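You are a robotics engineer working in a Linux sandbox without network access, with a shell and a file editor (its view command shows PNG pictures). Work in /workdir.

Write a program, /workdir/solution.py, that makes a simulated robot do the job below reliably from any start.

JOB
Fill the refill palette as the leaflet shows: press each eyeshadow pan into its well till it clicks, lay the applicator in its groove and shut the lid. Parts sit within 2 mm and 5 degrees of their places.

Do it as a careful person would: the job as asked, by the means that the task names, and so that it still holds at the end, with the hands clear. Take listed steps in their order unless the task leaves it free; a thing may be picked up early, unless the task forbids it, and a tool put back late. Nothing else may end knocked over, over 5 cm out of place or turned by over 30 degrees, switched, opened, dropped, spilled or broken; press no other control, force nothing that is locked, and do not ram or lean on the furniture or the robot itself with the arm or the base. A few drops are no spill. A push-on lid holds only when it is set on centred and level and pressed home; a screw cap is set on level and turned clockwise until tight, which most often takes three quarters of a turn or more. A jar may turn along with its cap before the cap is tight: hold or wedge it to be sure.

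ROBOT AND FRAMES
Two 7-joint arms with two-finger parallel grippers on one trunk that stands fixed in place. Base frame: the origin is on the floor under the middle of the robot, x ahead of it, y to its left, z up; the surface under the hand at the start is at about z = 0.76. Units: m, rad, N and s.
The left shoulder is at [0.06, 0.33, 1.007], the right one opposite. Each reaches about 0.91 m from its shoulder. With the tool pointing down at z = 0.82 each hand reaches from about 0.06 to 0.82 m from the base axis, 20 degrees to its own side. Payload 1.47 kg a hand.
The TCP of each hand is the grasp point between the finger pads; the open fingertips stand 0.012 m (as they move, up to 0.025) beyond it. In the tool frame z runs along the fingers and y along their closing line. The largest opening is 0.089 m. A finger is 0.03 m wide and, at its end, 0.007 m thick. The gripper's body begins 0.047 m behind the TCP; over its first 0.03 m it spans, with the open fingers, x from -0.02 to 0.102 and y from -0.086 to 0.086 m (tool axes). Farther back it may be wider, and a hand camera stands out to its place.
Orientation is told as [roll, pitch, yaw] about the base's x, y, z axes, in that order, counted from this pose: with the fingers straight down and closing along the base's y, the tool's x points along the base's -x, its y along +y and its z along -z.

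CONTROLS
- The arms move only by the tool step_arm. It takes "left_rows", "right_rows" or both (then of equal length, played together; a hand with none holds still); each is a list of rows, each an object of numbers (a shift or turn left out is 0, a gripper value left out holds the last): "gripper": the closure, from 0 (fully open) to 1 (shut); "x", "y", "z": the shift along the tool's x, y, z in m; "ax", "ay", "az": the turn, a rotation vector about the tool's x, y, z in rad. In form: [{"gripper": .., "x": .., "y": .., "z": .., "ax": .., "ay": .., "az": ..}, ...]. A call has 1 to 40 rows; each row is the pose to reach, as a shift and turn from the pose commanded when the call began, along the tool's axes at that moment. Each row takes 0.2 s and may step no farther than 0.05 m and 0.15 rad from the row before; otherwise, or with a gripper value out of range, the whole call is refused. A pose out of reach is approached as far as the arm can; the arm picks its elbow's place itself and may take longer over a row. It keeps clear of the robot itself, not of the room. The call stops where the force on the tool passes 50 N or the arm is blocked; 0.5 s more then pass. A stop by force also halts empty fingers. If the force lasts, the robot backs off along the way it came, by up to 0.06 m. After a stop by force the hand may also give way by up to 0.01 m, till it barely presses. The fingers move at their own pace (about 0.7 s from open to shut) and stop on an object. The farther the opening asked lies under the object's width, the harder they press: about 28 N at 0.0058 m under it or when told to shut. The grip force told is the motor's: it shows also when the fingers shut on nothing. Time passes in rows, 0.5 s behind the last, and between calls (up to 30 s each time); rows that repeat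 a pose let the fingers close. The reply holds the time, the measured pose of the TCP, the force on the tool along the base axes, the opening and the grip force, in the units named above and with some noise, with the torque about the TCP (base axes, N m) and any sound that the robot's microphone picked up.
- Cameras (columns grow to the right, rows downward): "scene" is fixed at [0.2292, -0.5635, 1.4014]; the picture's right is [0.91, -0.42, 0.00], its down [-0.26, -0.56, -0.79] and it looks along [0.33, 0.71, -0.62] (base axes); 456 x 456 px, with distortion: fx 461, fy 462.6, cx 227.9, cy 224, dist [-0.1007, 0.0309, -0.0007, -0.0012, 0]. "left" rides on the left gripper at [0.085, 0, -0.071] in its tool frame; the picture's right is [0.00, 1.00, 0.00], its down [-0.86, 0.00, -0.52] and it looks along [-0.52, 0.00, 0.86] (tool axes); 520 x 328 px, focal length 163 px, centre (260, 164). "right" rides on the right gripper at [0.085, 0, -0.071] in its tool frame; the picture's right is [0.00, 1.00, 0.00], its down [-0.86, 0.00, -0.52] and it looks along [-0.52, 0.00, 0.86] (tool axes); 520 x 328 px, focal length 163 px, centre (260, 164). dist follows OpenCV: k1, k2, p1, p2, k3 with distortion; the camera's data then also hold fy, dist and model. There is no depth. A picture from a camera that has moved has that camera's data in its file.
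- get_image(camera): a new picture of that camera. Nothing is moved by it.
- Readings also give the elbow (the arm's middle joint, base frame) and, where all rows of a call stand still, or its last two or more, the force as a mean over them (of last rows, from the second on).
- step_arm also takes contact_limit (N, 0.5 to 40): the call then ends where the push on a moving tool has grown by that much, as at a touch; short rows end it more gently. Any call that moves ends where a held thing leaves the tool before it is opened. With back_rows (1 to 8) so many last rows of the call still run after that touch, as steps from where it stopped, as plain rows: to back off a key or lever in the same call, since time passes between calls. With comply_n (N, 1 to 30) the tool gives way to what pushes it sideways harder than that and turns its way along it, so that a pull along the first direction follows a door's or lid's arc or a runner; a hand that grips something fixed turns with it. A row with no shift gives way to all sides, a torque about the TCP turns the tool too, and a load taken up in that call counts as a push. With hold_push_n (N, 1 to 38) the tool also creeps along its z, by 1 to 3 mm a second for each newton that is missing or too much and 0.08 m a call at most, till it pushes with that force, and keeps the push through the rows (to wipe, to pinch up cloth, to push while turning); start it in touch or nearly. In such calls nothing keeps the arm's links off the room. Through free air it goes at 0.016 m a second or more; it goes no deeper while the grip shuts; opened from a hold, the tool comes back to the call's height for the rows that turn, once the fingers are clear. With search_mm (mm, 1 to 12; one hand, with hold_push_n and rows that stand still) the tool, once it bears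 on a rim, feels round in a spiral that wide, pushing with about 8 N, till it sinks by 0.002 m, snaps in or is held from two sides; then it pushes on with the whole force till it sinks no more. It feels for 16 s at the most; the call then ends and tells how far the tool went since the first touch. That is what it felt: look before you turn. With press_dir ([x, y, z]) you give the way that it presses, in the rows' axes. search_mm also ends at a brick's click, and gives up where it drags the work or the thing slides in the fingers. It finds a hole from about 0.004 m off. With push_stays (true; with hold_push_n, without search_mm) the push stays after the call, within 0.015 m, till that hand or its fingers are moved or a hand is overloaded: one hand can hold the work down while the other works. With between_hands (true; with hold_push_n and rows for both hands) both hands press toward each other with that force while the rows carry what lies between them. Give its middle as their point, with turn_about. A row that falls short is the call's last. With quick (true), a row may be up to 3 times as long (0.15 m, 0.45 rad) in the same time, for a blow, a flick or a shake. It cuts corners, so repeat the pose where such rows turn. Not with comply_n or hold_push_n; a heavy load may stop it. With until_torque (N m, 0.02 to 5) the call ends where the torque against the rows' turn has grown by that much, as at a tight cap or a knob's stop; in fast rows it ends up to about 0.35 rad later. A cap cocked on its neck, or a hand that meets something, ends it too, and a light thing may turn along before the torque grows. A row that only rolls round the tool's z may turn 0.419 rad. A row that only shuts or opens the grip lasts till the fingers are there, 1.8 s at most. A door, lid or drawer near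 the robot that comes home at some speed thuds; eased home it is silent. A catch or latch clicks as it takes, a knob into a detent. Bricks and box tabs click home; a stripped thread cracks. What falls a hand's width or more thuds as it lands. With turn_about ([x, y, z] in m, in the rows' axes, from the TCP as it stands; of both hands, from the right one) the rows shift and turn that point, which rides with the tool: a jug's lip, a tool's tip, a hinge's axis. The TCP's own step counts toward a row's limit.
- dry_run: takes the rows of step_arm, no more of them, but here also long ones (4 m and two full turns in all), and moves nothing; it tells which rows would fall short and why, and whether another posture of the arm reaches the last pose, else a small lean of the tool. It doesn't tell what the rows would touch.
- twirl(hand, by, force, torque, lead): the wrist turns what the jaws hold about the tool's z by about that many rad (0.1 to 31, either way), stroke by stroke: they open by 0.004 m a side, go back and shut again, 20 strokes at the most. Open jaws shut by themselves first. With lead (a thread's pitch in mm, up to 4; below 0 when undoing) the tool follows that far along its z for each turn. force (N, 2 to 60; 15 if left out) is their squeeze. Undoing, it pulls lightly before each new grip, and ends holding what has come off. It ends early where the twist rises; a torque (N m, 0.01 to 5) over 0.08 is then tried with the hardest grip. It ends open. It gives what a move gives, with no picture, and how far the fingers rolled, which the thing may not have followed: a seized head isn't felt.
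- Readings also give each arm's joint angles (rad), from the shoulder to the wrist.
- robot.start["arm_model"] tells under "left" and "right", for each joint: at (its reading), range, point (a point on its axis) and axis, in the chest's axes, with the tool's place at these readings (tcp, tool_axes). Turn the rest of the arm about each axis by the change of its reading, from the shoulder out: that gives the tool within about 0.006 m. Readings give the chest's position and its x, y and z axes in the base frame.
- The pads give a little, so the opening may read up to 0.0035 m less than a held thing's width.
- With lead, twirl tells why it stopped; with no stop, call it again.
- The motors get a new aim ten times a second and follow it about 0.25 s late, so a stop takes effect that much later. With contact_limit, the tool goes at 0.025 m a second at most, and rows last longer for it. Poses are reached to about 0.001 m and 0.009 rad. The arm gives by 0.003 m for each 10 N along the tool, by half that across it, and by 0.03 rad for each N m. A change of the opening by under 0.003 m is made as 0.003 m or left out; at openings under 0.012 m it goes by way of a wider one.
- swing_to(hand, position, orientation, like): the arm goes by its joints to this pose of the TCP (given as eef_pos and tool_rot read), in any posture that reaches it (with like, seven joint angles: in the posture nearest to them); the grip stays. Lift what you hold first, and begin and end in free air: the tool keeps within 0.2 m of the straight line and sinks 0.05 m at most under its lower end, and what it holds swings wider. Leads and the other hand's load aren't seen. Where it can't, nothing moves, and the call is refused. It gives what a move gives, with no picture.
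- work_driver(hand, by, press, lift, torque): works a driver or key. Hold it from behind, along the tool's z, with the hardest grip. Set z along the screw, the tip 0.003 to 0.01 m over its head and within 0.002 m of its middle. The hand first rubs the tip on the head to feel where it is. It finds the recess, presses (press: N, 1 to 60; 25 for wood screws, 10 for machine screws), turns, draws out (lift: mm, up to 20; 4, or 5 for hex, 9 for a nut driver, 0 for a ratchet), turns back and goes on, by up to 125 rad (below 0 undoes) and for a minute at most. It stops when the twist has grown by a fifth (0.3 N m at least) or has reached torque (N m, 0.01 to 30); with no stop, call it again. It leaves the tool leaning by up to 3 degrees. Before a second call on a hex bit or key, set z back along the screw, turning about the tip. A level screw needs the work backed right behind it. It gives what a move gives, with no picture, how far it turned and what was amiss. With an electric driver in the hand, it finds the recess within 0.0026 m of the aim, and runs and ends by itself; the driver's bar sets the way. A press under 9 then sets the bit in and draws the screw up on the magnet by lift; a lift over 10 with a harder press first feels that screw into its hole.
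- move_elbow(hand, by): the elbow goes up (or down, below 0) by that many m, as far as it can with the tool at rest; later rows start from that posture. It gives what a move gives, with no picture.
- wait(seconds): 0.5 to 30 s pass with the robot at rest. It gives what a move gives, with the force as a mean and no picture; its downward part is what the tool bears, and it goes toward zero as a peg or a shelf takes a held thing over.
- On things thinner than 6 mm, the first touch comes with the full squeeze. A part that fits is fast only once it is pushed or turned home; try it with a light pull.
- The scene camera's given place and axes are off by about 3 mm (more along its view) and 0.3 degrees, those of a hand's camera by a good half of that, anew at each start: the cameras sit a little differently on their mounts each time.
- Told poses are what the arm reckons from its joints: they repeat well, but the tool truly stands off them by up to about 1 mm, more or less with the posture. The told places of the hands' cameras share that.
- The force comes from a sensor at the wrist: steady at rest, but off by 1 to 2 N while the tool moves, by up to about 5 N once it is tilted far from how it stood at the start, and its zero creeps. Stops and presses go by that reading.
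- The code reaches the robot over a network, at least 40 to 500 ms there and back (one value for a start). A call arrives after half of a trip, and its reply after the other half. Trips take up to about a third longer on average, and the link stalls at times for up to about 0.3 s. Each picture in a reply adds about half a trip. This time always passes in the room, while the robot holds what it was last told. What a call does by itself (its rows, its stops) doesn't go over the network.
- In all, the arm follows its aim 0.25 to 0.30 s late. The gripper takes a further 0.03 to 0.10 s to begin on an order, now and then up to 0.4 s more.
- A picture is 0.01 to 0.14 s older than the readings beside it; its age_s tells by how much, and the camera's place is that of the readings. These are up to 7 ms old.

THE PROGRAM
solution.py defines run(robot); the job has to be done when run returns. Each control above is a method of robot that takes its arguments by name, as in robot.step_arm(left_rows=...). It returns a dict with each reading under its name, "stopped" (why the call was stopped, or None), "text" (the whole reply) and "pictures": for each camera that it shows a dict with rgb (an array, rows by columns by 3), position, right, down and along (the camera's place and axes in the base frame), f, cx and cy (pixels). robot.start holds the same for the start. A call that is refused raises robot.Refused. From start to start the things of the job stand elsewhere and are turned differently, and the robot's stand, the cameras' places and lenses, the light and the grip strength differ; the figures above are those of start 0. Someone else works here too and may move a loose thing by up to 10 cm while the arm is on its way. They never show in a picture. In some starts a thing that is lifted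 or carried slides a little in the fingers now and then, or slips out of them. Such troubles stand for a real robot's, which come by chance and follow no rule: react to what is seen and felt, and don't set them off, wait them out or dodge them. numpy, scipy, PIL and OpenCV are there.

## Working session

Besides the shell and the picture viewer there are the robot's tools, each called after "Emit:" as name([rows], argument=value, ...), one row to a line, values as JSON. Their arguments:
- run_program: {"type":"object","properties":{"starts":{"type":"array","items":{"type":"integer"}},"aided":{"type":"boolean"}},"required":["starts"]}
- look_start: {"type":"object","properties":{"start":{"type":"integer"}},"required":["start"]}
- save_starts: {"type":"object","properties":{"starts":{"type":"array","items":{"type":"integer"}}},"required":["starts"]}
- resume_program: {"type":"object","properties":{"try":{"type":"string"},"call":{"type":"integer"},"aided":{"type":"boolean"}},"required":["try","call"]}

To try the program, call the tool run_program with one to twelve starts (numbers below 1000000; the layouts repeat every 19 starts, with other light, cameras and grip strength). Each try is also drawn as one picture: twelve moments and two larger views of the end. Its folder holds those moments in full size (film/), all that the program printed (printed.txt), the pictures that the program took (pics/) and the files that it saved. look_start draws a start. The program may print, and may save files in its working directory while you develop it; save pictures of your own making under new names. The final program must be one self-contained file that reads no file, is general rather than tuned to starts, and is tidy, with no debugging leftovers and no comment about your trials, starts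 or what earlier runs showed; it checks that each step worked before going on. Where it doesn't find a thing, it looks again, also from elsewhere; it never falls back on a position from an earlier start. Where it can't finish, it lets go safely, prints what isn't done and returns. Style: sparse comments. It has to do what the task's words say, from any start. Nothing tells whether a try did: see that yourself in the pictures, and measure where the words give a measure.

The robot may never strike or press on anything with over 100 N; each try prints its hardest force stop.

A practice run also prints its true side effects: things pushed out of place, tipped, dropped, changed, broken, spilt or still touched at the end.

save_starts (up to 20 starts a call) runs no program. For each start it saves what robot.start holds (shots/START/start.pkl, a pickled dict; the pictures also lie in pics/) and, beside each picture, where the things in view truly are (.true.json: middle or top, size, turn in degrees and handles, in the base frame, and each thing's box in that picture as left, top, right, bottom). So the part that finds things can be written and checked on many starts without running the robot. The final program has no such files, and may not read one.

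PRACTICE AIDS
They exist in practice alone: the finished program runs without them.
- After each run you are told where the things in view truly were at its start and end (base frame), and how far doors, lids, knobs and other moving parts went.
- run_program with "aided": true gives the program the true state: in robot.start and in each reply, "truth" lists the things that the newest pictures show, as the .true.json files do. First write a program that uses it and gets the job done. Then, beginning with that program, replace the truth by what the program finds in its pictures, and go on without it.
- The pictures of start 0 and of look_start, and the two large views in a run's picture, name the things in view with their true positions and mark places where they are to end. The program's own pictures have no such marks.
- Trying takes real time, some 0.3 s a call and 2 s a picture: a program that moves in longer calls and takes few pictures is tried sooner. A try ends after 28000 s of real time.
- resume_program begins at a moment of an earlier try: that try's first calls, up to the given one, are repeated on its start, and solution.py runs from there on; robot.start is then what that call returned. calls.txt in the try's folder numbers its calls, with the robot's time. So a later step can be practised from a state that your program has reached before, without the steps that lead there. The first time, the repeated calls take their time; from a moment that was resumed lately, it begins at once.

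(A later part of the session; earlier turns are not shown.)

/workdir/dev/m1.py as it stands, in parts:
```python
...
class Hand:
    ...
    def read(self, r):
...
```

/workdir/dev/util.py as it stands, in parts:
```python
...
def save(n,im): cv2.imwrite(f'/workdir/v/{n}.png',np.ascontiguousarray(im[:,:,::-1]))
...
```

Emit:
run_program(starts=[19,20,21,22,23,24,25,26,27,28], aided=true)

```text
start 19: the program ran to its end; ended at 7 s after 8 calls; force stops 0; side effects: none; picture: runs/009_start19/film.png
truly, at the start (base frame, m): refill palette middle [0.513, 0.096, 0.765], turned 158.0 degrees; eyeshadow applicator middle [0.535, 0.297, 0.775], turned -72.0 degrees; cream eyeshadow pan middle [0.615, -0.147, 0.77], turned -89.0 degrees; yellow eyeshadow pan middle [0.569, 0.34, 0.77], turned -61.0 degrees; orange eyeshadow pan middle [0.56, -0.175, 0.77], turned -96.0 degrees; red eyeshadow pan middle [0.613, 0.381, 0.77], turned -82.0 degrees; pink eyeshadow pan middle [0.613, -0.202, 0.77], turned -82.0 degrees; green eyeshadow pan middle [0.617, -0.092, 0.77], turned -96.0 degrees; teal eyeshadow pan middle [0.63, 0.328, 0.77], turned -75.0 degrees; blue eyeshadow pan middle [0.562, -0.115, 0.77], turned -103.0 degrees; purple eyeshadow pan middle [0.588, 0.283, 0.77], turned -82.0 degrees; brown eyeshadow pan middle [0.647, 0.276, 0.77], turned -68.0 degrees; refill palette lid middle [0.483, 0.021, 0.823], turned to 105.0 degrees (shut 0.0, open 105.0); right refill tray middle [0.567, -0.145, 0.765], turned -92.0 degrees; stopwatch lanyard middle [0.533, -0.289, 0.763]; knotted lanyard hank middle [0.568, -0.282, 0.767], turned -98.0 degrees
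truly, at the end (base frame, m): refill palette middle [0.513, 0.096, 0.765], turned 158.0 degrees; eyeshadow applicator middle [0.535, 0.297, 0.775], turned -72.0 degrees; cream eyeshadow pan middle [0.615, -0.147, 0.77], turned -89.0 degrees; yellow eyeshadow pan middle [0.569, 0.34, 0.77], turned -61.0 degrees; orange eyeshadow pan middle [0.56, -0.175, 0.77], turned -96.0 degrees; red eyeshadow pan middle [0.613, 0.381, 0.77], turned -82.0 degrees; pink eyeshadow pan middle [0.613, -0.202, 0.77], turned -82.0 degrees; green eyeshadow pan middle [0.617, -0.092, 0.77], turned -96.0 degrees; teal eyeshadow pan middle [0.63, 0.328, 0.77], turned -75.0 degrees; blue eyeshadow pan middle [0.562, -0.115, 0.77], turned -103.0 degrees; purple eyeshadow pan middle [0.588, 0.283, 0.77], turned -82.0 degrees; brown eyeshadow pan middle [0.647, 0.276, 0.77], turned -68.0 degrees; refill palette lid middle [0.483, 0.021, 0.823], turned to 105.0 degrees (shut 0.0, open 105.0); right refill tray middle [0.567, -0.145, 0.765], turned -92.0 degrees; stopwatch lanyard middle [0.533, -0.289, 0.763]; stopwatch lanyard middle [0.537, -0.293, 0.762]
truly, parts that move: refill palette lid turns from 0 (shut) to 105 (open) degrees: 105 at the start, 105 to 105 on the way, 105 at the end
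  survey: t 2.0 at [549.7 169.8 969. ] yaw -0.1 lean 11.2 j7 2.765 f [-0.5 -0.3 -0.3] w 0.0 gf 22.5 []
  survey: t 3.6 at [ 550.2 -169.7  970.2] yaw -0.0 lean 11.4 j7 -2.796 f [-0.6  0.1  0.1] w 0.0 gf 19.1 []

start 20: the program ran to its end; ended at 8 s after 8 calls; force stops 0; side effects: none; picture: runs/009_start20/film.png
truly, at the start (base frame, m): refill palette middle [0.558, 0.039, 0.765], turned 103.0 degrees; eyeshadow applicator middle [0.584, 0.262, 0.775], turned -86.0 degrees; cream eyeshadow pan middle [0.648, -0.189, 0.77], turned -86.0 degrees; yellow eyeshadow pan middle [0.627, 0.296, 0.77], turned -75.0 degrees; orange eyeshadow pan middle [0.594, -0.219, 0.77], turned -93.0 degrees; red eyeshadow pan middle [0.679, 0.325, 0.77], turned -96.0 degrees; pink eyeshadow pan middle [0.648, -0.244, 0.77], turned -79.0 degrees; green eyeshadow pan middle [0.648, -0.134, 0.77], turned -93.0 degrees; teal eyeshadow pan middle [0.683, 0.27, 0.77], turned -89.0 degrees; blue eyeshadow pan middle [0.594, -0.159, 0.77], turned -100.0 degrees; purple eyeshadow pan middle [0.632, 0.236, 0.77], turned -96.0 degrees; brown eyeshadow pan middle [0.688, 0.215, 0.77], turned -82.0 degrees; refill palette lid middle [0.48, 0.021, 0.823], turned to 105.0 degrees (shut 0.0, open 105.0); right refill tray middle [0.6, -0.189, 0.765], turned -90.0 degrees; left refill tray middle [0.636, 0.266, 0.765], turned -86.0 degrees; stopwatch lanyard middle [0.583, -0.339, 0.763]
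truly, at the end (base frame, m): refill palette middle [0.558, 0.039, 0.765], turned 103.0 degrees; eyeshadow applicator middle [0.584, 0.262, 0.775], turned -86.0 degrees; cream eyeshadow pan middle [0.648, -0.189, 0.77], turned -86.0 degrees; yellow eyeshadow pan middle [0.627, 0.296, 0.77], turned -75.0 degrees; orange eyeshadow pan middle [0.594, -0.219, 0.77], turned -93.0 degrees; red eyeshadow pan middle [0.679, 0.325, 0.77], turned -96.0 degrees; pink eyeshadow pan middle [0.648, -0.244, 0.77], turned -79.0 degrees; green eyeshadow pan middle [0.648, -0.134, 0.77], turned -93.0 degrees; teal eyeshadow pan middle [0.683, 0.27, 0.77], turned -89.0 degrees; blue eyeshadow pan middle [0.594, -0.159, 0.77], turned -100.0 degrees; purple eyeshadow pan middle [0.632, 0.236, 0.77], turned -96.0 degrees; brown eyeshadow pan middle [0.688, 0.215, 0.77], turned -82.0 degrees; refill palette lid middle [0.48, 0.021, 0.823], turned to 105.0 degrees (shut 0.0, open 105.0); right refill tray middle [0.6, -0.189, 0.765], turned -90.0 degrees; left refill tray middle [0.636, 0.266, 0.765], turned -86.0 degrees; stopwatch lanyard middle [0.583, -0.339, 0.763]
truly, parts that move: refill palette lid turns from 0 (shut) to 105 (open) degrees: 105 at the start, 105 to 105 on the way, 105 at the end
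  survey: t 1.9 at [549.8 170.3 970.1] yaw 0.1 lean 11.2 j7 2.763 f [-0.4 -0.1 -0.2] w 0.0 gf 21.9 []
  survey: t 3.8 at [ 549.9 -169.6  970.4] yaw -0.2 lean 11.3 j7 -2.81 f [0.  0.2 0. ] w 0.0 gf 21.6 []

start 21: the program ran to its end; ended at 7 s after 8 calls; force stops 0; side effects: none; picture: runs/009_start21/film.png
truly, at the start (base frame, m): refill palette middle [0.519, 0.044, 0.765], turned 37.0 degrees; eyeshadow applicator middle [0.521, 0.269, 0.775], turned -95.0 degrees; cream eyeshadow pan middle [0.602, -0.181, 0.77], turned -82.0 degrees; yellow eyeshadow pan middle [0.569, 0.294, 0.77], turned -85.0 degrees; orange eyeshadow pan middle [0.551, -0.216, 0.77], turned -89.0 degrees; red eyeshadow pan middle [0.625, 0.314, 0.77], turned -106.0 degrees; pink eyeshadow pan middle [0.607, -0.236, 0.77], turned -75.0 degrees; green eyeshadow pan middle [0.597, -0.127, 0.77], turned -89.0 degrees; teal eyeshadow pan middle [0.62, 0.259, 0.77], turned -99.0 degrees; blue eyeshadow pan middle [0.546, -0.156, 0.77], turned -96.0 degrees; purple eyeshadow pan middle [0.564, 0.234, 0.77], turned -106.0 degrees; brown eyeshadow pan middle [0.615, 0.205, 0.77], turned -92.0 degrees; refill palette lid middle [0.472, 0.108, 0.823], turned to 105.0 degrees (shut 0.0, open 105.0); right refill tray middle [0.554, -0.186, 0.765], turned -85.0 degrees; stopwatch lanyard middle [0.533, -0.339, 0.763]; knotted lanyard hank middle [0.568, -0.332, 0.767], turned -98.0 degrees
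truly, at the end (base frame, m): refill palette middle [0.519, 0.044, 0.765], turned 37.0 degrees; eyeshadow applicator middle [0.521, 0.269, 0.775], turned -95.0 degrees; cream eyeshadow pan middle [0.602, -0.181, 0.77], turned -82.0 degrees; yellow eyeshadow pan middle [0.569, 0.294, 0.77], turned -85.0 degrees; orange eyeshadow pan middle [0.551, -0.216, 0.77], turned -89.0 degrees; red eyeshadow pan middle [0.625, 0.314, 0.77], turned -106.0 degrees; pink eyeshadow pan middle [0.607, -0.236, 0.77], turned -75.0 degrees; green eyeshadow pan middle [0.597, -0.127, 0.77], turned -89.0 degrees; teal eyeshadow pan middle [0.62, 0.259, 0.77], turned -99.0 degrees; blue eyeshadow pan middle [0.546, -0.156, 0.77], turned -96.0 degrees; purple eyeshadow pan middle [0.564, 0.234, 0.77], turned -106.0 degrees; brown eyeshadow pan middle [0.615, 0.205, 0.77], turned -92.0 degrees; refill palette lid middle [0.472, 0.108, 0.823], turned to 105.0 degrees (shut 0.0, open 105.0); right refill tray middle [0.554, -0.186, 0.765], turned -85.0 degrees; left refill tray middle [0.572, 0.264, 0.765], turned -95.0 degrees; stopwatch lanyard middle [0.533, -0.339, 0.763]
truly, parts that move: refill palette lid turns from 0 (shut) to 105 (open) degrees: 105 at the start, 105 to 105 on the way, 105 at the end
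  survey: t 1.8 at [550.2 170.6 970.4] yaw 0.1 lean 11.4 j7 2.758 f [-0.2 -0.2  0.1] w 0.0 gf 22.9 []
  survey: t 3.7 at [ 549.9 -170.   969.4] yaw 0.2 lean 11.4 j7 -2.815 f [ 0.1 -0.1  0.1] w 0.0 gf 21.6 []

start 22: the program ran to its end; ended at 8 s after 8 calls; force stops 0; side effects: none; picture: runs/009_start22/film.png
truly, at the start (base frame, m): refill palette middle [0.63, -0.064, 0.765], turned -89.0 degrees; eyeshadow applicator middle [0.575, 0.185, 0.775], turned -98.0 degrees; cream eyeshadow pan middle [0.659, -0.278, 0.77], turned -88.0 degrees; yellow eyeshadow pan middle [0.625, 0.208, 0.77], turned -88.0 degrees; orange eyeshadow pan middle [0.605, -0.307, 0.77], turned -95.0 degrees; red eyeshadow pan middle [0.682, 0.225, 0.77], turned -109.0 degrees; pink eyeshadow pan middle [0.658, -0.333, 0.77], turned -81.0 degrees; green eyeshadow pan middle [0.66, -0.223, 0.77], turned -95.0 degrees; teal eyeshadow pan middle [0.674, 0.171, 0.77], turned -102.0 degrees; blue eyeshadow pan middle [0.606, -0.247, 0.77], turned -102.0 degrees; purple eyeshadow pan middle [0.616, 0.149, 0.77], turned -109.0 degrees; brown eyeshadow pan middle [0.666, 0.116, 0.77], turned -95.0 degrees; left refill tray middle [0.627, 0.178, 0.765], turned -98.0 degrees; refill palette lid middle [0.71, -0.064, 0.823], turned to 105.0 degrees (shut 0.0, open 105.0); right refill tray middle [0.611, -0.277, 0.765], turned -91.0 degrees; stopwatch lanyard middle [0.583, -0.439, 0.763]
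truly, at the end (base frame, m): refill palette middle [0.63, -0.064, 0.765], turned -89.0 degrees; eyeshadow applicator middle [0.575, 0.185, 0.775], turned -98.0 degrees; cream eyeshadow pan middle [0.659, -0.278, 0.77], turned -88.0 degrees; yellow eyeshadow pan middle [0.625, 0.208, 0.77], turned -88.0 degrees; orange eyeshadow pan middle [0.605, -0.307, 0.77], turned -95.0 degrees; red eyeshadow pan middle [0.682, 0.225, 0.77], turned -109.0 degrees; pink eyeshadow pan middle [0.658, -0.333, 0.77], turned -81.0 degrees; green eyeshadow pan middle [0.66, -0.223, 0.77], turned -95.0 degrees; teal eyeshadow pan middle [0.674, 0.171, 0.77], turned -102.0 degrees; blue eyeshadow pan middle [0.606, -0.247, 0.77], turned -102.0 degrees; purple eyeshadow pan middle [0.616, 0.149, 0.77], turned -109.0 degrees; brown eyeshadow pan middle [0.666, 0.116, 0.77], turned -95.0 degrees; left refill tray middle [0.627, 0.178, 0.765], turned -98.0 degrees; refill palette lid middle [0.71, -0.064, 0.823], turned to 105.0 degrees (shut 0.0, open 105.0); right refill tray middle [0.611, -0.277, 0.765], turned -91.0 degrees; leaflet middle [0.823, -0.176, 0.893], turned -90.0 degrees
truly, parts that move: refill palette lid turns from 0 (shut) to 105 (open) degrees: 105 at the start, 105 to 105 on the way, 105 at the end
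  survey: t 1.9 at [549.7 170.4 969.8] yaw -0.1 lean 11.5 j7 2.754 f [-0.1  0.1  0.4] w 0.0 gf 22.2 []
  survey: t 4.2 at [ 550.4 -170.4  969.8] yaw -0.0 lean 11.3 j7 -2.578 f [ 0.1 -0.1  0.1] w 0.0 gf 22.7 []

start 23: the program ran to its end; ended at 11 s after 8 calls; force stops 0; side effects: none; picture: runs/009_start23/film.png
truly, at the start (base frame, m): refill palette middle [0.699, 0.065, 0.765], turned -20.0 degrees; eyeshadow applicator middle [0.654, 0.277, 0.775], turned -88.0 degrees; cream eyeshadow pan middle [0.756, -0.199, 0.77], turned -85.0 degrees; yellow eyeshadow pan middle [0.699, 0.308, 0.77], turned -78.0 degrees; orange eyeshadow pan middle [0.703, -0.23, 0.77], turned -92.0 degrees; red eyeshadow pan middle [0.752, 0.335, 0.77], turned -99.0 degrees; pink eyeshadow pan middle [0.757, -0.254, 0.77], turned -78.0 degrees; green eyeshadow pan middle [0.755, -0.144, 0.77], turned -92.0 degrees; teal eyeshadow pan middle [0.754, 0.28, 0.77], turned -92.0 degrees; blue eyeshadow pan middle [0.701, -0.17, 0.77], turned -99.0 degrees; purple eyeshadow pan middle [0.701, 0.248, 0.77], turned -99.0 degrees; brown eyeshadow pan middle [0.755, 0.225, 0.77], turned -85.0 degrees; right refill tray middle [0.708, -0.2, 0.765], turned -89.0 degrees; stopwatch lanyard middle [0.683, -0.339, 0.763]; stopwatch lanyard middle [0.687, -0.343, 0.762]; whistle middle [0.689, -0.366, 0.769], turned -100.0 degrees
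truly, at the end (base frame, m): refill palette middle [0.699, 0.065, 0.765], turned -20.0 degrees; eyeshadow applicator middle [0.654, 0.277, 0.775], turned -88.0 degrees; cream eyeshadow pan middle [0.756, -0.199, 0.77], turned -85.0 degrees; yellow eyeshadow pan middle [0.699, 0.308, 0.77], turned -78.0 degrees; orange eyeshadow pan middle [0.703, -0.23, 0.77], turned -92.0 degrees; red eyeshadow pan middle [0.752, 0.335, 0.77], turned -99.0 degrees; pink eyeshadow pan middle [0.757, -0.254, 0.77], turned -78.0 degrees; green eyeshadow pan middle [0.755, -0.144, 0.77], turned -92.0 degrees; teal eyeshadow pan middle [0.754, 0.28, 0.77], turned -92.0 degrees; blue eyeshadow pan middle [0.701, -0.17, 0.77], turned -99.0 degrees; purple eyeshadow pan middle [0.701, 0.248, 0.77], turned -99.0 degrees; brown eyeshadow pan middle [0.755, 0.225, 0.77], turned -85.0 degrees; refill palette lid middle [0.727, 0.14, 0.823], turned to 105.0 degrees (shut 0.0, open 105.0); right refill tray middle [0.708, -0.2, 0.765], turned -89.0 degrees; left refill tray middle [0.706, 0.278, 0.765], turned -88.0 degrees; stopwatch lanyard middle [0.683, -0.339, 0.763]
truly, parts that move: refill palette lid turns from 0 (shut) to 105 (open) degrees: 105 at the start, 105 to 105 on the way, 105 at the end
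  survey: t 3.9 at [550.2 169.9 970. ] yaw 0.1 lean 11.4 j7 -3.061 f [-0.2  0.4  0.2] w 0.0 gf 20.2 []
  survey: t 6.0 at [ 550.1 -169.5  970.1] yaw 0.1 lean 11.2 j7 -2.834 f [-0.3 -0.1 -0.3] w 0.0 gf 19.0 []

start 24: the program ran to its end; ended at 12 s after 8 calls; force stops 0; side effects: none; picture: runs/009_start24/film.png
truly, at the start (base frame, m): refill palette middle [0.646, -0.014, 0.765], turned -79.0 degrees; eyeshadow applicator middle [0.641, 0.261, 0.775], turned -95.0 degrees; cream eyeshadow pan middle [0.703, -0.238, 0.77], turned -85.0 degrees; yellow eyeshadow pan middle [0.69, 0.287, 0.77], turned -84.0 degrees; orange eyeshadow pan middle [0.649, -0.269, 0.77], turned -92.0 degrees; red eyeshadow pan middle [0.746, 0.307, 0.77], turned -105.0 degrees; pink eyeshadow pan middle [0.704, -0.293, 0.77], turned -78.0 degrees; green eyeshadow pan middle [0.702, -0.183, 0.77], turned -92.0 degrees; teal eyeshadow pan middle [0.741, 0.252, 0.77], turned -98.0 degrees; blue eyeshadow pan middle [0.648, -0.209, 0.77], turned -99.0 degrees; purple eyeshadow pan middle [0.685, 0.227, 0.77], turned -105.0 degrees; brown eyeshadow pan middle [0.737, 0.198, 0.77], turned -91.0 degrees; little powder bowl middle [0.66, 0.46, 0.776], turned -90.0 degrees; stopwatch lanyard middle [0.624, -0.46, 0.762]; whistle middle [0.639, -0.416, 0.769], turned -100.0 degrees; stopwatch middle [0.672, -0.467, 0.769], turned -94.0 degrees
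truly, at the end (base frame, m): refill palette middle [0.646, -0.014, 0.765], turned -79.0 degrees; eyeshadow applicator middle [0.641, 0.261, 0.775], turned -95.0 degrees; cream eyeshadow pan middle [0.703, -0.238, 0.77], turned -85.0 degrees; yellow eyeshadow pan middle [0.69, 0.287, 0.77], turned -84.0 degrees; orange eyeshadow pan middle [0.649, -0.269, 0.77], turned -92.0 degrees; red eyeshadow pan middle [0.746, 0.307, 0.77], turned -105.0 degrees; pink eyeshadow pan middle [0.704, -0.293, 0.77], turned -78.0 degrees; green eyeshadow pan middle [0.702, -0.183, 0.77], turned -92.0 degrees; teal eyeshadow pan middle [0.741, 0.252, 0.77], turned -98.0 degrees; blue eyeshadow pan middle [0.648, -0.209, 0.77], turned -99.0 degrees; purple eyeshadow pan middle [0.685, 0.227, 0.77], turned -105.0 degrees; brown eyeshadow pan middle [0.737, 0.198, 0.77], turned -91.0 degrees; right refill tray middle [0.655, -0.239, 0.765], turned -89.0 degrees; refill palette lid middle [0.724, 0.0, 0.823], turned to 105.0 degrees (shut 0.0, open 105.0); left refill tray middle [0.693, 0.256, 0.765], turned -95.0 degrees; stopwatch lanyard middle [0.633, -0.389, 0.763]
truly, parts that move: refill palette lid turns from 0 (shut) to 105 (open) degrees: 105 at the start, 105 to 105 on the way, 105 at the end
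  survey: t 3.9 at [549.2 169.1 969.4] yaw 0.1 lean 11.4 j7 -3.063 f [-0.1 -0.1  0. ] w 0.0 gf 20.1 []
  survey: t 8.0 at [ 550.6 -170.2  969.9] yaw -0.1 lean 11.3 j7 3.063 f [0.  0.1 0.1] w 0.0 gf 22.2 []

start 25: the program ran to its end; ended at 11 s after 8 calls; force stops 0; side effects: none; picture: runs/009_start25/film.png
truly, at the start (base frame, m): refill palette middle [0.644, 0.011, 0.765], turned 176.0 degrees; eyeshadow applicator middle [0.644, 0.229, 0.775], turned -99.0 degrees; cream eyeshadow pan middle [0.696, -0.235, 0.77], turned -92.0 degrees; yellow eyeshadow pan middle [0.694, 0.251, 0.77], turned -89.0 degrees; orange eyeshadow pan middle [0.639, -0.259, 0.77], turned -99.0 degrees; red eyeshadow pan middle [0.751, 0.267, 0.77], turned -110.0 degrees; pink eyeshadow pan middle [0.691, -0.29, 0.77], turned -85.0 degrees; green eyeshadow pan middle [0.702, -0.18, 0.77], turned -99.0 degrees; teal eyeshadow pan middle [0.742, 0.213, 0.77], turned -103.0 degrees; blue eyeshadow pan middle [0.646, -0.2, 0.77], turned -106.0 degrees; purple eyeshadow pan middle [0.684, 0.192, 0.77], turned -110.0 degrees; brown eyeshadow pan middle [0.733, 0.158, 0.77], turned -96.0 degrees; little powder bowl middle [0.66, 0.46, 0.776], turned -90.0 degrees
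truly, at the end (base frame, m): refill palette middle [0.644, 0.011, 0.765], turned 176.0 degrees; eyeshadow applicator middle [0.644, 0.229, 0.775], turned -99.0 degrees; cream eyeshadow pan middle [0.696, -0.235, 0.77], turned -92.0 degrees; yellow eyeshadow pan middle [0.694, 0.251, 0.77], turned -89.0 degrees; orange eyeshadow pan middle [0.639, -0.259, 0.77], turned -99.0 degrees; red eyeshadow pan middle [0.751, 0.267, 0.77], turned -110.0 degrees; pink eyeshadow pan middle [0.691, -0.29, 0.77], turned -85.0 degrees; green eyeshadow pan middle [0.702, -0.18, 0.77], turned -99.0 degrees; teal eyeshadow pan middle [0.742, 0.213, 0.77], turned -103.0 degrees; blue eyeshadow pan middle [0.646, -0.2, 0.77], turned -106.0 degrees; purple eyeshadow pan middle [0.684, 0.192, 0.77], turned -110.0 degrees; brown eyeshadow pan middle [0.733, 0.158, 0.77], turned -96.0 degrees; refill palette lid middle [0.638, -0.069, 0.823], turned to 105.0 degrees (shut 0.0, open 105.0); right refill tray middle [0.649, -0.23, 0.765], turned -96.0 degrees; left refill tray middle [0.695, 0.22, 0.765], turned -99.0 degrees; stopwatch lanyard middle [0.633, -0.389, 0.763]
truly, parts that move: refill palette lid turns from 0 (shut) to 105 (open) degrees: 105 at the start, 105 to 105 on the way, 105 at the end
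  survey: t 3.8 at [550.  170.3 969.6] yaw -0.1 lean 11.4 j7 -3.056 f [ 0.  -0.1 -0.2] w 0.0 gf 22.2 []
  survey: t 7.6 at [ 550.  -169.8  969.3] yaw -0.2 lean 11.3 j7 3.067 f [-0.1  0.   0. ] w 0.0 gf 22.9 []

start 26: the program ran to its end; ended at 13 s after 8 calls; force stops 0; side effects: none; picture: runs/009_start26/film.png
truly, at the start (base frame, m): refill palette middle [0.627, -0.078, 0.765], turned 28.0 degrees; eyeshadow applicator middle [0.634, 0.159, 0.775], turned -67.0 degrees; cream eyeshadow pan middle [0.72, -0.296, 0.77], turned -85.0 degrees; yellow eyeshadow pan middle [0.665, 0.204, 0.77], turned -57.0 degrees; orange eyeshadow pan middle [0.667, -0.328, 0.77], turned -92.0 degrees; red eyeshadow pan middle [0.706, 0.248, 0.77], turned -78.0 degrees; pink eyeshadow pan middle [0.722, -0.351, 0.77], turned -78.0 degrees; green eyeshadow pan middle [0.719, -0.241, 0.77], turned -92.0 degrees; teal eyeshadow pan middle [0.727, 0.197, 0.77], turned -71.0 degrees; blue eyeshadow pan middle [0.665, -0.268, 0.77], turned -99.0 degrees; purple eyeshadow pan middle [0.688, 0.149, 0.77], turned -78.0 degrees; brown eyeshadow pan middle [0.748, 0.147, 0.77], turned -64.0 degrees; little powder bowl middle [0.66, 0.41, 0.776], turned -90.0 degrees; makeup sponge middle [0.8, 0.4, 0.777]; sponge dish middle [0.8, 0.4, 0.77], turned -98.0 degrees
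truly, at the end (base frame, m): refill palette middle [0.627, -0.078, 0.765], turned 28.0 degrees; eyeshadow applicator middle [0.634, 0.159, 0.775], turned -67.0 degrees; cream eyeshadow pan middle [0.72, -0.296, 0.77], turned -85.0 degrees; yellow eyeshadow pan middle [0.665, 0.204, 0.77], turned -57.0 degrees; orange eyeshadow pan middle [0.667, -0.328, 0.77], turned -92.0 degrees; red eyeshadow pan middle [0.706, 0.248, 0.77], turned -78.0 degrees; pink eyeshadow pan middle [0.722, -0.351, 0.77], turned -78.0 degrees; green eyeshadow pan middle [0.719, -0.241, 0.77], turned -92.0 degrees; teal eyeshadow pan middle [0.727, 0.197, 0.77], turned -71.0 degrees; blue eyeshadow pan middle [0.665, -0.268, 0.77], turned -99.0 degrees; purple eyeshadow pan middle [0.688, 0.149, 0.77], turned -78.0 degrees; brown eyeshadow pan middle [0.748, 0.147, 0.77], turned -64.0 degrees; refill palette lid middle [0.59, -0.007, 0.823], turned to 105.0 degrees (shut 0.0, open 105.0); left refill tray middle [0.682, 0.179, 0.765], turned -67.0 degrees; right refill tray middle [0.672, -0.297, 0.765], turned -89.0 degrees; little powder bowl middle [0.66, 0.41, 0.776], turned -90.0 degrees
truly, parts that move: refill palette lid turns from 0 (shut) to 105 (open) degrees: 105 at the start, 105 to 105 on the way, 105 at the end
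  survey: t 3.6 at [549.7 169.4 970.1] yaw 0.2 lean 11.5 j7 -3.068 f [-0.3 -0.2  0.1] w 0.0 gf 20.0 []
  survey: t 8.0 at [ 550.4 -169.5  970.7] yaw -0.0 lean 11.2 j7 3.061 f [0.4 0.  0.4] w 0.0 gf 19.3 []

start 27: the program ran to its end; ended at 9 s after 8 calls; force stops 0; side effects: none; picture: runs/009_start27/film.png
truly, at the start (base frame, m): refill palette middle [0.589, -0.085, 0.765], turned -166.0 degrees; eyeshadow applicator middle [0.561, 0.105, 0.775], turned -77.0 degrees; cream eyeshadow pan middle [0.668, -0.293, 0.77], turned -85.0 degrees; yellow eyeshadow pan middle [0.599, 0.145, 0.77], turned -67.0 degrees; orange eyeshadow pan middle [0.615, -0.325, 0.77], turned -92.0 degrees; red eyeshadow pan middle [0.647, 0.181, 0.77], turned -88.0 degrees; pink eyeshadow pan middle [0.67, -0.348, 0.77], turned -78.0 degrees; green eyeshadow pan middle [0.666, -0.238, 0.77], turned -92.0 degrees; teal eyeshadow pan middle [0.659, 0.127, 0.77], turned -81.0 degrees; blue eyeshadow pan middle [0.613, -0.265, 0.77], turned -99.0 degrees; purple eyeshadow pan middle [0.612, 0.086, 0.77], turned -88.0 degrees; brown eyeshadow pan middle [0.671, 0.073, 0.77], turned -74.0 degrees; refill palette lid middle [0.608, -0.163, 0.823], turned to 105.0 degrees (shut 0.0, open 105.0); right refill tray middle [0.62, -0.294, 0.765], turned -88.0 degrees; stopwatch lanyard middle [0.583, -0.489, 0.763]; stopwatch lanyard middle [0.587, -0.493, 0.762]
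truly, at the end (base frame, m): refill palette middle [0.589, -0.085, 0.765], turned -166.0 degrees; eyeshadow applicator middle [0.561, 0.105, 0.775], turned -77.0 degrees; cream eyeshadow pan middle [0.668, -0.293, 0.77], turned -85.0 degrees; yellow eyeshadow pan middle [0.599, 0.145, 0.77], turned -67.0 degrees; orange eyeshadow pan middle [0.615, -0.325, 0.77], turned -92.0 degrees; red eyeshadow pan middle [0.647, 0.181, 0.77], turned -88.0 degrees; pink eyeshadow pan middle [0.67, -0.348, 0.77], turned -78.0 degrees; green eyeshadow pan middle [0.666, -0.238, 0.77], turned -92.0 degrees; teal eyeshadow pan middle [0.659, 0.127, 0.77], turned -81.0 degrees; blue eyeshadow pan middle [0.613, -0.265, 0.77], turned -99.0 degrees; purple eyeshadow pan middle [0.612, 0.086, 0.77], turned -88.0 degrees; brown eyeshadow pan middle [0.671, 0.073, 0.77], turned -74.0 degrees; refill palette lid middle [0.608, -0.163, 0.823], turned to 105.0 degrees (shut 0.0, open 105.0); left refill tray middle [0.612, 0.117, 0.765], turned -77.0 degrees; right refill tray middle [0.62, -0.294, 0.765], turned -88.0 degrees; little powder bowl middle [0.61, 0.36, 0.776], turned -90.0 degrees
truly, parts that move: refill palette lid turns from 0 (shut) to 105 (open) degrees: 105 at the start, 105 to 105 on the way, 105 at the end
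  survey: t 3.4 at [550.  170.  969.7] yaw 0.1 lean 11.5 j7 -3.061 f [-0.6  0.3  0. ] w 0.0 gf 21.0 []
  survey: t 5.5 at [ 550.6 -170.1  970.1] yaw -0.0 lean 11.5 j7 -2.789 f [-0.2 -0.1 -0.2] w 0.0 gf 20.4 []

start 28: the program ran to its end; ended at 9 s after 8 calls; force stops 0; side effects: none; picture: runs/009_start28/film.png
truly, at the start (base frame, m): refill palette middle [0.609, 0.023, 0.765], turned 0.0 degrees; eyeshadow applicator middle [0.619, 0.274, 0.775], turned -105.0 degrees; cream eyeshadow pan middle [0.69, -0.197, 0.77], turned -95.0 degrees; yellow eyeshadow pan middle [0.671, 0.291, 0.77], turned -95.0 degrees; orange eyeshadow pan middle [0.632, -0.218, 0.77], turned -102.0 degrees; red eyeshadow pan middle [0.73, 0.3, 0.77], turned -116.0 degrees; pink eyeshadow pan middle [0.682, -0.251, 0.77], turned -88.0 degrees; green eyeshadow pan middle [0.699, -0.142, 0.77], turned -102.0 degrees; teal eyeshadow pan middle [0.716, 0.247, 0.77], turned -109.0 degrees; blue eyeshadow pan middle [0.642, -0.159, 0.77], turned -109.0 degrees; purple eyeshadow pan middle [0.656, 0.233, 0.77], turned -116.0 degrees; brown eyeshadow pan middle [0.701, 0.194, 0.77], turned -102.0 degrees; right refill tray middle [0.643, -0.189, 0.765], turned -99.0 degrees; stopwatch lanyard middle [0.633, -0.339, 0.763]; stopwatch lanyard middle [0.637, -0.343, 0.762]; whistle middle [0.639, -0.366, 0.769], turned -100.0 degrees
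truly, at the end (base frame, m): refill palette middle [0.609, 0.023, 0.765], turned 0.0 degrees; eyeshadow applicator middle [0.619, 0.274, 0.775], turned -105.0 degrees; cream eyeshadow pan middle [0.69, -0.197, 0.77], turned -95.0 degrees; yellow eyeshadow pan middle [0.671, 0.291, 0.77], turned -95.0 degrees; orange eyeshadow pan middle [0.632, -0.218, 0.77], turned -102.0 degrees; red eyeshadow pan middle [0.73, 0.3, 0.77], turned -116.0 degrees; pink eyeshadow pan middle [0.682, -0.251, 0.77], turned -88.0 degrees; green eyeshadow pan middle [0.699, -0.142, 0.77], turned -102.0 degrees; teal eyeshadow pan middle [0.716, 0.247, 0.77], turned -109.0 degrees; blue eyeshadow pan middle [0.642, -0.159, 0.77], turned -109.0 degrees; purple eyeshadow pan middle [0.656, 0.233, 0.77], turned -116.0 degrees; brown eyeshadow pan middle [0.701, 0.194, 0.77], turned -102.0 degrees; refill palette lid middle [0.61, 0.103, 0.823], turned to 105.0 degrees (shut 0.0, open 105.0); right refill tray middle [0.643, -0.189, 0.765], turned -99.0 degrees; left refill tray middle [0.669, 0.26, 0.765], turned -105.0 degrees; stopwatch lanyard middle [0.633, -0.339, 0.763]
truly, parts that move: refill palette lid turns from 0 (shut) to 105 (open) degrees: 105 at the start, 105 to 105 on the way, 105 at the end
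  survey: t 3.8 at [549.3 169.9 969.2] yaw 0.1 lean 11.3 j7 -3.063 f [0.3 0.5 0. ] w 0.0 gf 20.4 []
  survey: t 5.4 at [ 550.1 -169.9  970.7] yaw -0.1 lean 11.3 j7 -2.419 f [ 0.5 -0.4 -0.2] w 0.0 gf 22.9 []
```

```bash
cd /workdir; cat > t.py <<'E'
import sys; sys.path.insert(0,'dev')
from util import *
ims=[]
for s in (19,23,25,27):
    L=pickle.load(open(f'runs/009_start{s}/log.pkl','rb'))
    ims.append(np.hstack([r['pictures'][r['side']]['rgb'] for t,r in L[:3]]))
save('a',np.vstack(ims))
for s in range(19,29):
    L=pickle.load(open(f'runs/009_start{s}/log.pkl','rb'))
    for t,r in L:
        for x in r['truth']:
            if x['name']=='leaflet': print(s,x)
E
python t.py
```

```text
21 {'name': 'leaflet', 'centre': [0.77, -0.078, 0.893], 'size': [0.42, 0.193, 0.265], 'yaw': -89.0, 'tilt': 0, 'foot_top_z': [0.76, 1.025]}
22 {'name': 'leaflet', 'centre': [0.823, -0.176, 0.893], 'size': [0.42, 0.193, 0.265], 'yaw': -90.0, 'tilt': 0, 'foot_top_z': [0.76, 1.025]}
22 {'name': 'leaflet', 'centre': [0.823, -0.176, 0.893], 'size': [0.42, 0.193, 0.265], 'yaw': -90.0, 'tilt': 0, 'foot_top_z': [0.76, 1.025]}
22 {'name': 'leaflet', 'centre': [0.823, -0.176, 0.893], 'size': [0.42, 0.193, 0.265], 'yaw': -90.0, 'tilt': 0, 'foot_top_z': [0.76, 1.025]}
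22 {'name': 'leaflet', 'centre': [0.823, -0.176, 0.893], 'size': [0.42, 0.193, 0.265], 'yaw': -90.0, 'tilt': 0, 'foot_top_z': [0.76, 1.025]}
26 {'name': 'leaflet', 'centre': [0.873, -0.176, 0.893], 'size': [0.42, 0.193, 0.265], 'yaw': -90.0, 'tilt': 0, 'foot_top_z': [0.76, 1.025]}
27 {'name': 'leaflet', 'centre': [0.823, -0.226, 0.893], 'size': [0.42, 0.193, 0.265], 'yaw': -90.0, 'tilt': 0, 'foot_top_z': [0.76, 1.025]}
```

View /workdir/v/a.png

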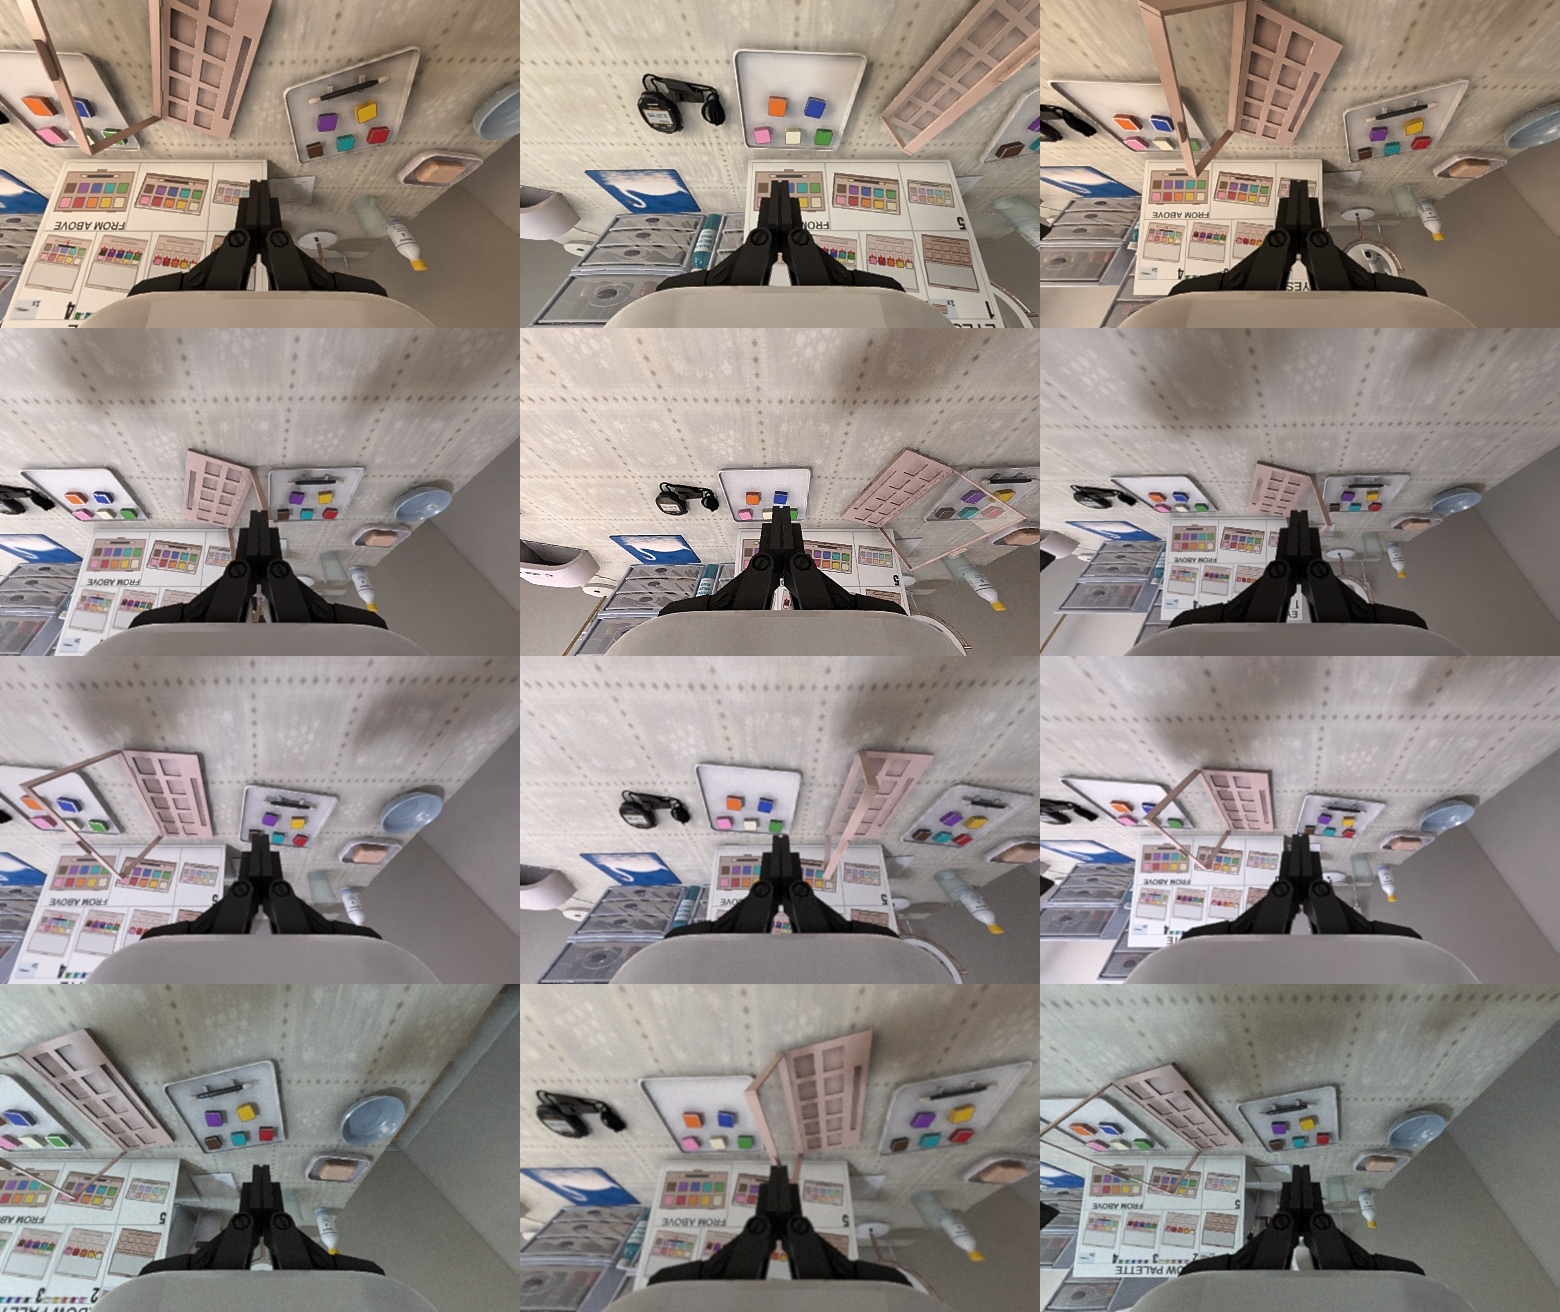

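```bash
cd /workdir; cat > dev/head.py <<'E'
import cv2
import numpy as np
from scipy.ndimage import gaussian_filter1d
from scipy.optimize import least_squares
from scipy.spatial.transform import Rotation

TABLE, TOP = .76, .771
PALETTE = np.array([.098, .056])
GROOVE, GROOVE_HALF = np.array([0, -.042]), np.array([.058, .0056])
WELL_HALF, PAN_HALF, PAN_HEIGHT = .0145, .014, .013
# The leaflet's order: the row by the hinge from left to right, then the front row.
COLOURS = ('cream', 'yellow', 'orange', 'red', 'pink', 'green', 'teal', 'blue', 'purple', 'brown')
WELLS = {c: np.array([(i % 5 - 2) * .037, .032 if i < 5 else -.008]) for i, c in enumerate(COLOURS)}
LEAFLET_WIDTH, LEAFLET_LENGTH, LEAFLET_SLOPE = .42, .297, 1.1
DOWN = np.diag([-1., 1., -1.])


def wrap(angle, period=2 * np.pi):
    return (angle + period / 2) % period - period / 2


def turn(angle):
    return np.array([[np.cos(angle), -np.sin(angle)], [np.sin(angle), np.cos(angle)]])


def place(pose, points, z):
    """Points given in the frame of a flat pose (x, y, yaw), in the base frame at height z."""
    xy = pose[:2] + np.asarray(points) @ turn(pose[2]).T
    return np.concatenate([xy, np.full(xy.shape[:-1] + (1,), z)], -1)


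def local(pose, points):
    return (np.asarray(points)[..., :2] - pose[:2]) @ turn(pose[2])


def attitude(yaw, lean=0.):
    return Rotation.from_euler('yz', [-lean, yaw]).as_matrix() @ DOWN


def lattice(xs, ys):
    return np.stack(np.meshgrid(xs, ys, indexing='ij'), -1)


def blur(image, sigma):
    return cv2.GaussianBlur(image, (0, 0), sigma)

E
cat > dev/view.py <<'E'

class View:
    """A hand camera's picture, white-balanced, with the hand itself masked out."""

    def __init__(self, picture, p, R, width, trim=(0, 0, 0)):
        self.told = np.array(picture['position'])
        self.axes = Rotation.from_matrix(np.c_[picture['right'], picture['down'], picture['along']]).as_matrix()
        self.f, self.centre = picture['f'], np.array([picture['cx'], picture['cy']]) - .5
        self.tool = p, R, width
        self.adjust(trim)
        rgb = picture['rgb'].astype(np.float32)
        self.rgb = rgb / np.median(rgb[:len(rgb) // 2:4, ::4].reshape(-1, 3), 0).clip(1)
        self.gray = self.rgb.mean(2)
        self.free = np.ones(rgb.shape[:2], np.float32)
        self.free[int(.86 * len(rgb)):] = 0
        tip = fingertip(width)
        for side in (-1, 1):
            for part in (((-.001, tip + .001), (.009, tip + .001), (.02, -.012), (-.001, -.03)),
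                         ((.02, -.01), (.045, -.03), (.07, -.045), (-.012, -.045), (-.001, -.01))):
                corners = [(x, side * (width / 2 + y), z) for y, z in part for x in (-.016, .016)]
                hull = cv2.convexHull(self.pixels(p + np.array(corners) @ R.T).astype(np.int32))
                cv2.fillConvexPoly(self.free, hull, 0)

    def adjust(self, trim):
        """Corrects the camera's told height and its two tilts."""
        self.trim = np.array(trim, float)
        right = self.axes[:, 0]
        self.p = self.told + [0, 0, trim[0]]
        self.R = Rotation.from_rotvec(trim[1] * right + trim[2] * np.cross([0, 0, 1], right)).as_matrix() @ self.axes

    def pixels(self, points):
        d = (points - self.p) @ self.R
        return d[..., :2] / np.maximum(d[..., 2:], 1e-3) * self.f + self.centre

    def sample(self, image, uv):
        return cv2.remap(image, uv.astype(np.float32), None, cv2.INTER_LINEAR)

    def warp(self, image, points):
        uv = self.pixels(points)
        return self.sample(image, uv), self.sample(self.free, uv) > .99


def fingertip(width):
    return np.interp(width, [0, .015, .028, .045, .06, .089], [.0243, .025, .025, .0235, .021, .012])


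def leaflet_axes(yaw):
    c, s = np.cos(LEAFLET_SLOPE), np.sin(LEAFLET_SLOPE)
    return Rotation.from_euler('z', yaw).as_matrix() @ np.array([[0, 1, 0], [c, 0, s], [s, 0, -c]]).T


def find_leaflet(a, b):
    """Sweeps a leaning plane through two views; gives the middle of its foot and its axes."""
    step = .004
    across = np.arange(-.6, .6, step)
    sheet = lattice(across, np.arange(.01, LEAFLET_LENGTH, step))

    def match(x, yaw):
        axes = leaflet_axes(yaw)
        points = [x, 0, TABLE] + sheet @ axes[:, :2].T
        (p, seen_p), (q, seen_q) = a.warp(a.gray, points), b.warp(b.gray, points)
        p, q = blur(p, .8) - blur(p, 3), blur(q, .8) - blur(q, 3)
        alike = blur(p * q, 3) / np.sqrt((blur(p * p, 3) + 4e-4) * (blur(q * q, 3) + 4e-4))
        strips = ((alike - .5).clip(0) * seen_p * seen_q).sum(1)
        total = np.convolve(np.sqrt(strips), np.ones(int(LEAFLET_WIDTH / step)), 'same')
        middle = across[total > .98 * total.max()].mean()
        return total.max(), x, yaw, [x, 0, TABLE] + middle * axes[:, 0], axes

    best = max((match(x, yaw) for x in np.arange(.55, 1, .008) for yaw in (-.16, -.08, 0, .08, .16)),
               key=lambda m: m[0])
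    best = max((match(best[1] + dx, best[2] + da) for dx in np.arange(-3, 4) * .003 for da in (-.04, -.02, 0, .02, .04)),
               key=lambda m: m[0])
    return best
E
cat > dev/data.py <<'E'
import sys,glob,pickle,time; sys.path.insert(0,'/workdir/dev')
from util import things,start,save
def load(*parts):
    g={}
    exec(''.join(open(f'/workdir/dev/{p}.py').read() for p in parts),g); return g
def log(run,s): return pickle.load(open(f'/workdir/runs/{run}_start{s}/log.pkl','rb'))
def tru(r): return {t['name']:t for t in r.get('truth',[])}
E
cat > t.py <<'E'
from dev.data import *
globals().update(load('head','view'))
ims=[]
for s in range(19,29):
    L=log('009',s); V=[View(r['pictures'][r['side']],*r['arm']) for t,r in L]
    t0=time.time()
    for i in (0,2):
        b=find_leaflet(V[i],V[i+1]); print(s,np.round(b[0]),np.round(b[1:3],3),np.round(b[3],3),round(time.time()-t0,1),end=' | ')
    print()
    P=b[3]+lattice(np.arange(.3,-.01,-.002),np.arange(.25,-.25,-.002))@b[4][:,[1,0]].T
    ims.append(np.hstack([(lambda w:w[0]*(.5+.5*w[1][...,None]))(v.warp(v.rgb,P)) for v in V[2:]]))
save('a',(np.hstack([np.vstack(ims[:5]),np.vstack(ims[5:])])*160).clip(0,255).astype(np.uint8))
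E
python t.py
```

```text
19 271.0 [ 0.678 -0.02 ] [ 0.677 -0.046  0.76 ] 0.9 | 19 227.0 [ 0.678 -0.02 ] [ 0.678 -0.024  0.76 ] 1.8 | 
20 249.0 [0.713 0.02 ] [ 0.715 -0.09   0.76 ] 0.8 | 20 251.0 [0.71 0.04] [ 0.714 -0.106  0.76 ] 1.6 | 
21 312.0 [0.672 0.02 ] [ 0.673 -0.074  0.76 ] 0.9 | 21 283.0 [0.672 0.04 ] [ 0.676 -0.092  0.76 ] 1.9 | 
22 200.0 [0.729 0.   ] [ 0.729 -0.158  0.76 ] 1.0 | 22 228.0 [0.719 0.04 ] [ 0.727 -0.202  0.76 ] 1.9 | 
23 109.0 [ 0.782 -0.16 ] [ 0.76  -0.136  0.76 ] 0.9 | 23 122.0 [ 0.758 -0.08 ] [ 0.742 -0.203  0.76 ] 1.7 | 
24 113.0 [0.788 0.   ] [ 0.788 -0.134  0.76 ] 1.1 | 24 157.0 [0.781 0.04 ] [ 0.787 -0.15   0.76 ] 2.0 | 
25 133.0 [0.777 0.   ] [ 0.777 -0.122  0.76 ] 0.9 | 25 205.0 [0.732 0.14 ] [ 0.788 -0.396  0.76 ] 1.8 | 
26 130.0 [ 0.78 -0.02] [ 0.777 -0.162  0.76 ] 1.0 | 26 214.0 [0.774 0.   ] [ 0.774 -0.392  0.76 ] 1.9 | 
27 163.0 [0.734 0.   ] [ 0.734 -0.17   0.76 ] 0.9 | 27 228.0 [0.716 0.06 ] [ 0.731 -0.258  0.76 ] 1.8 | 
28 141.0 [ 0.74 -0.16] [ 0.718 -0.138  0.76 ] 0.9 | 28 176.0 [0.733 0.18 ] [ 0.804 -0.388  0.76 ] 1.9 | <string>:112: RuntimeWarning: Mean of empty slice.
numpy/_core/_methods.py:144: RuntimeWarning: invalid value encountered in scalar divide
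  ret = ret.dtype.type(ret / rcount)
```

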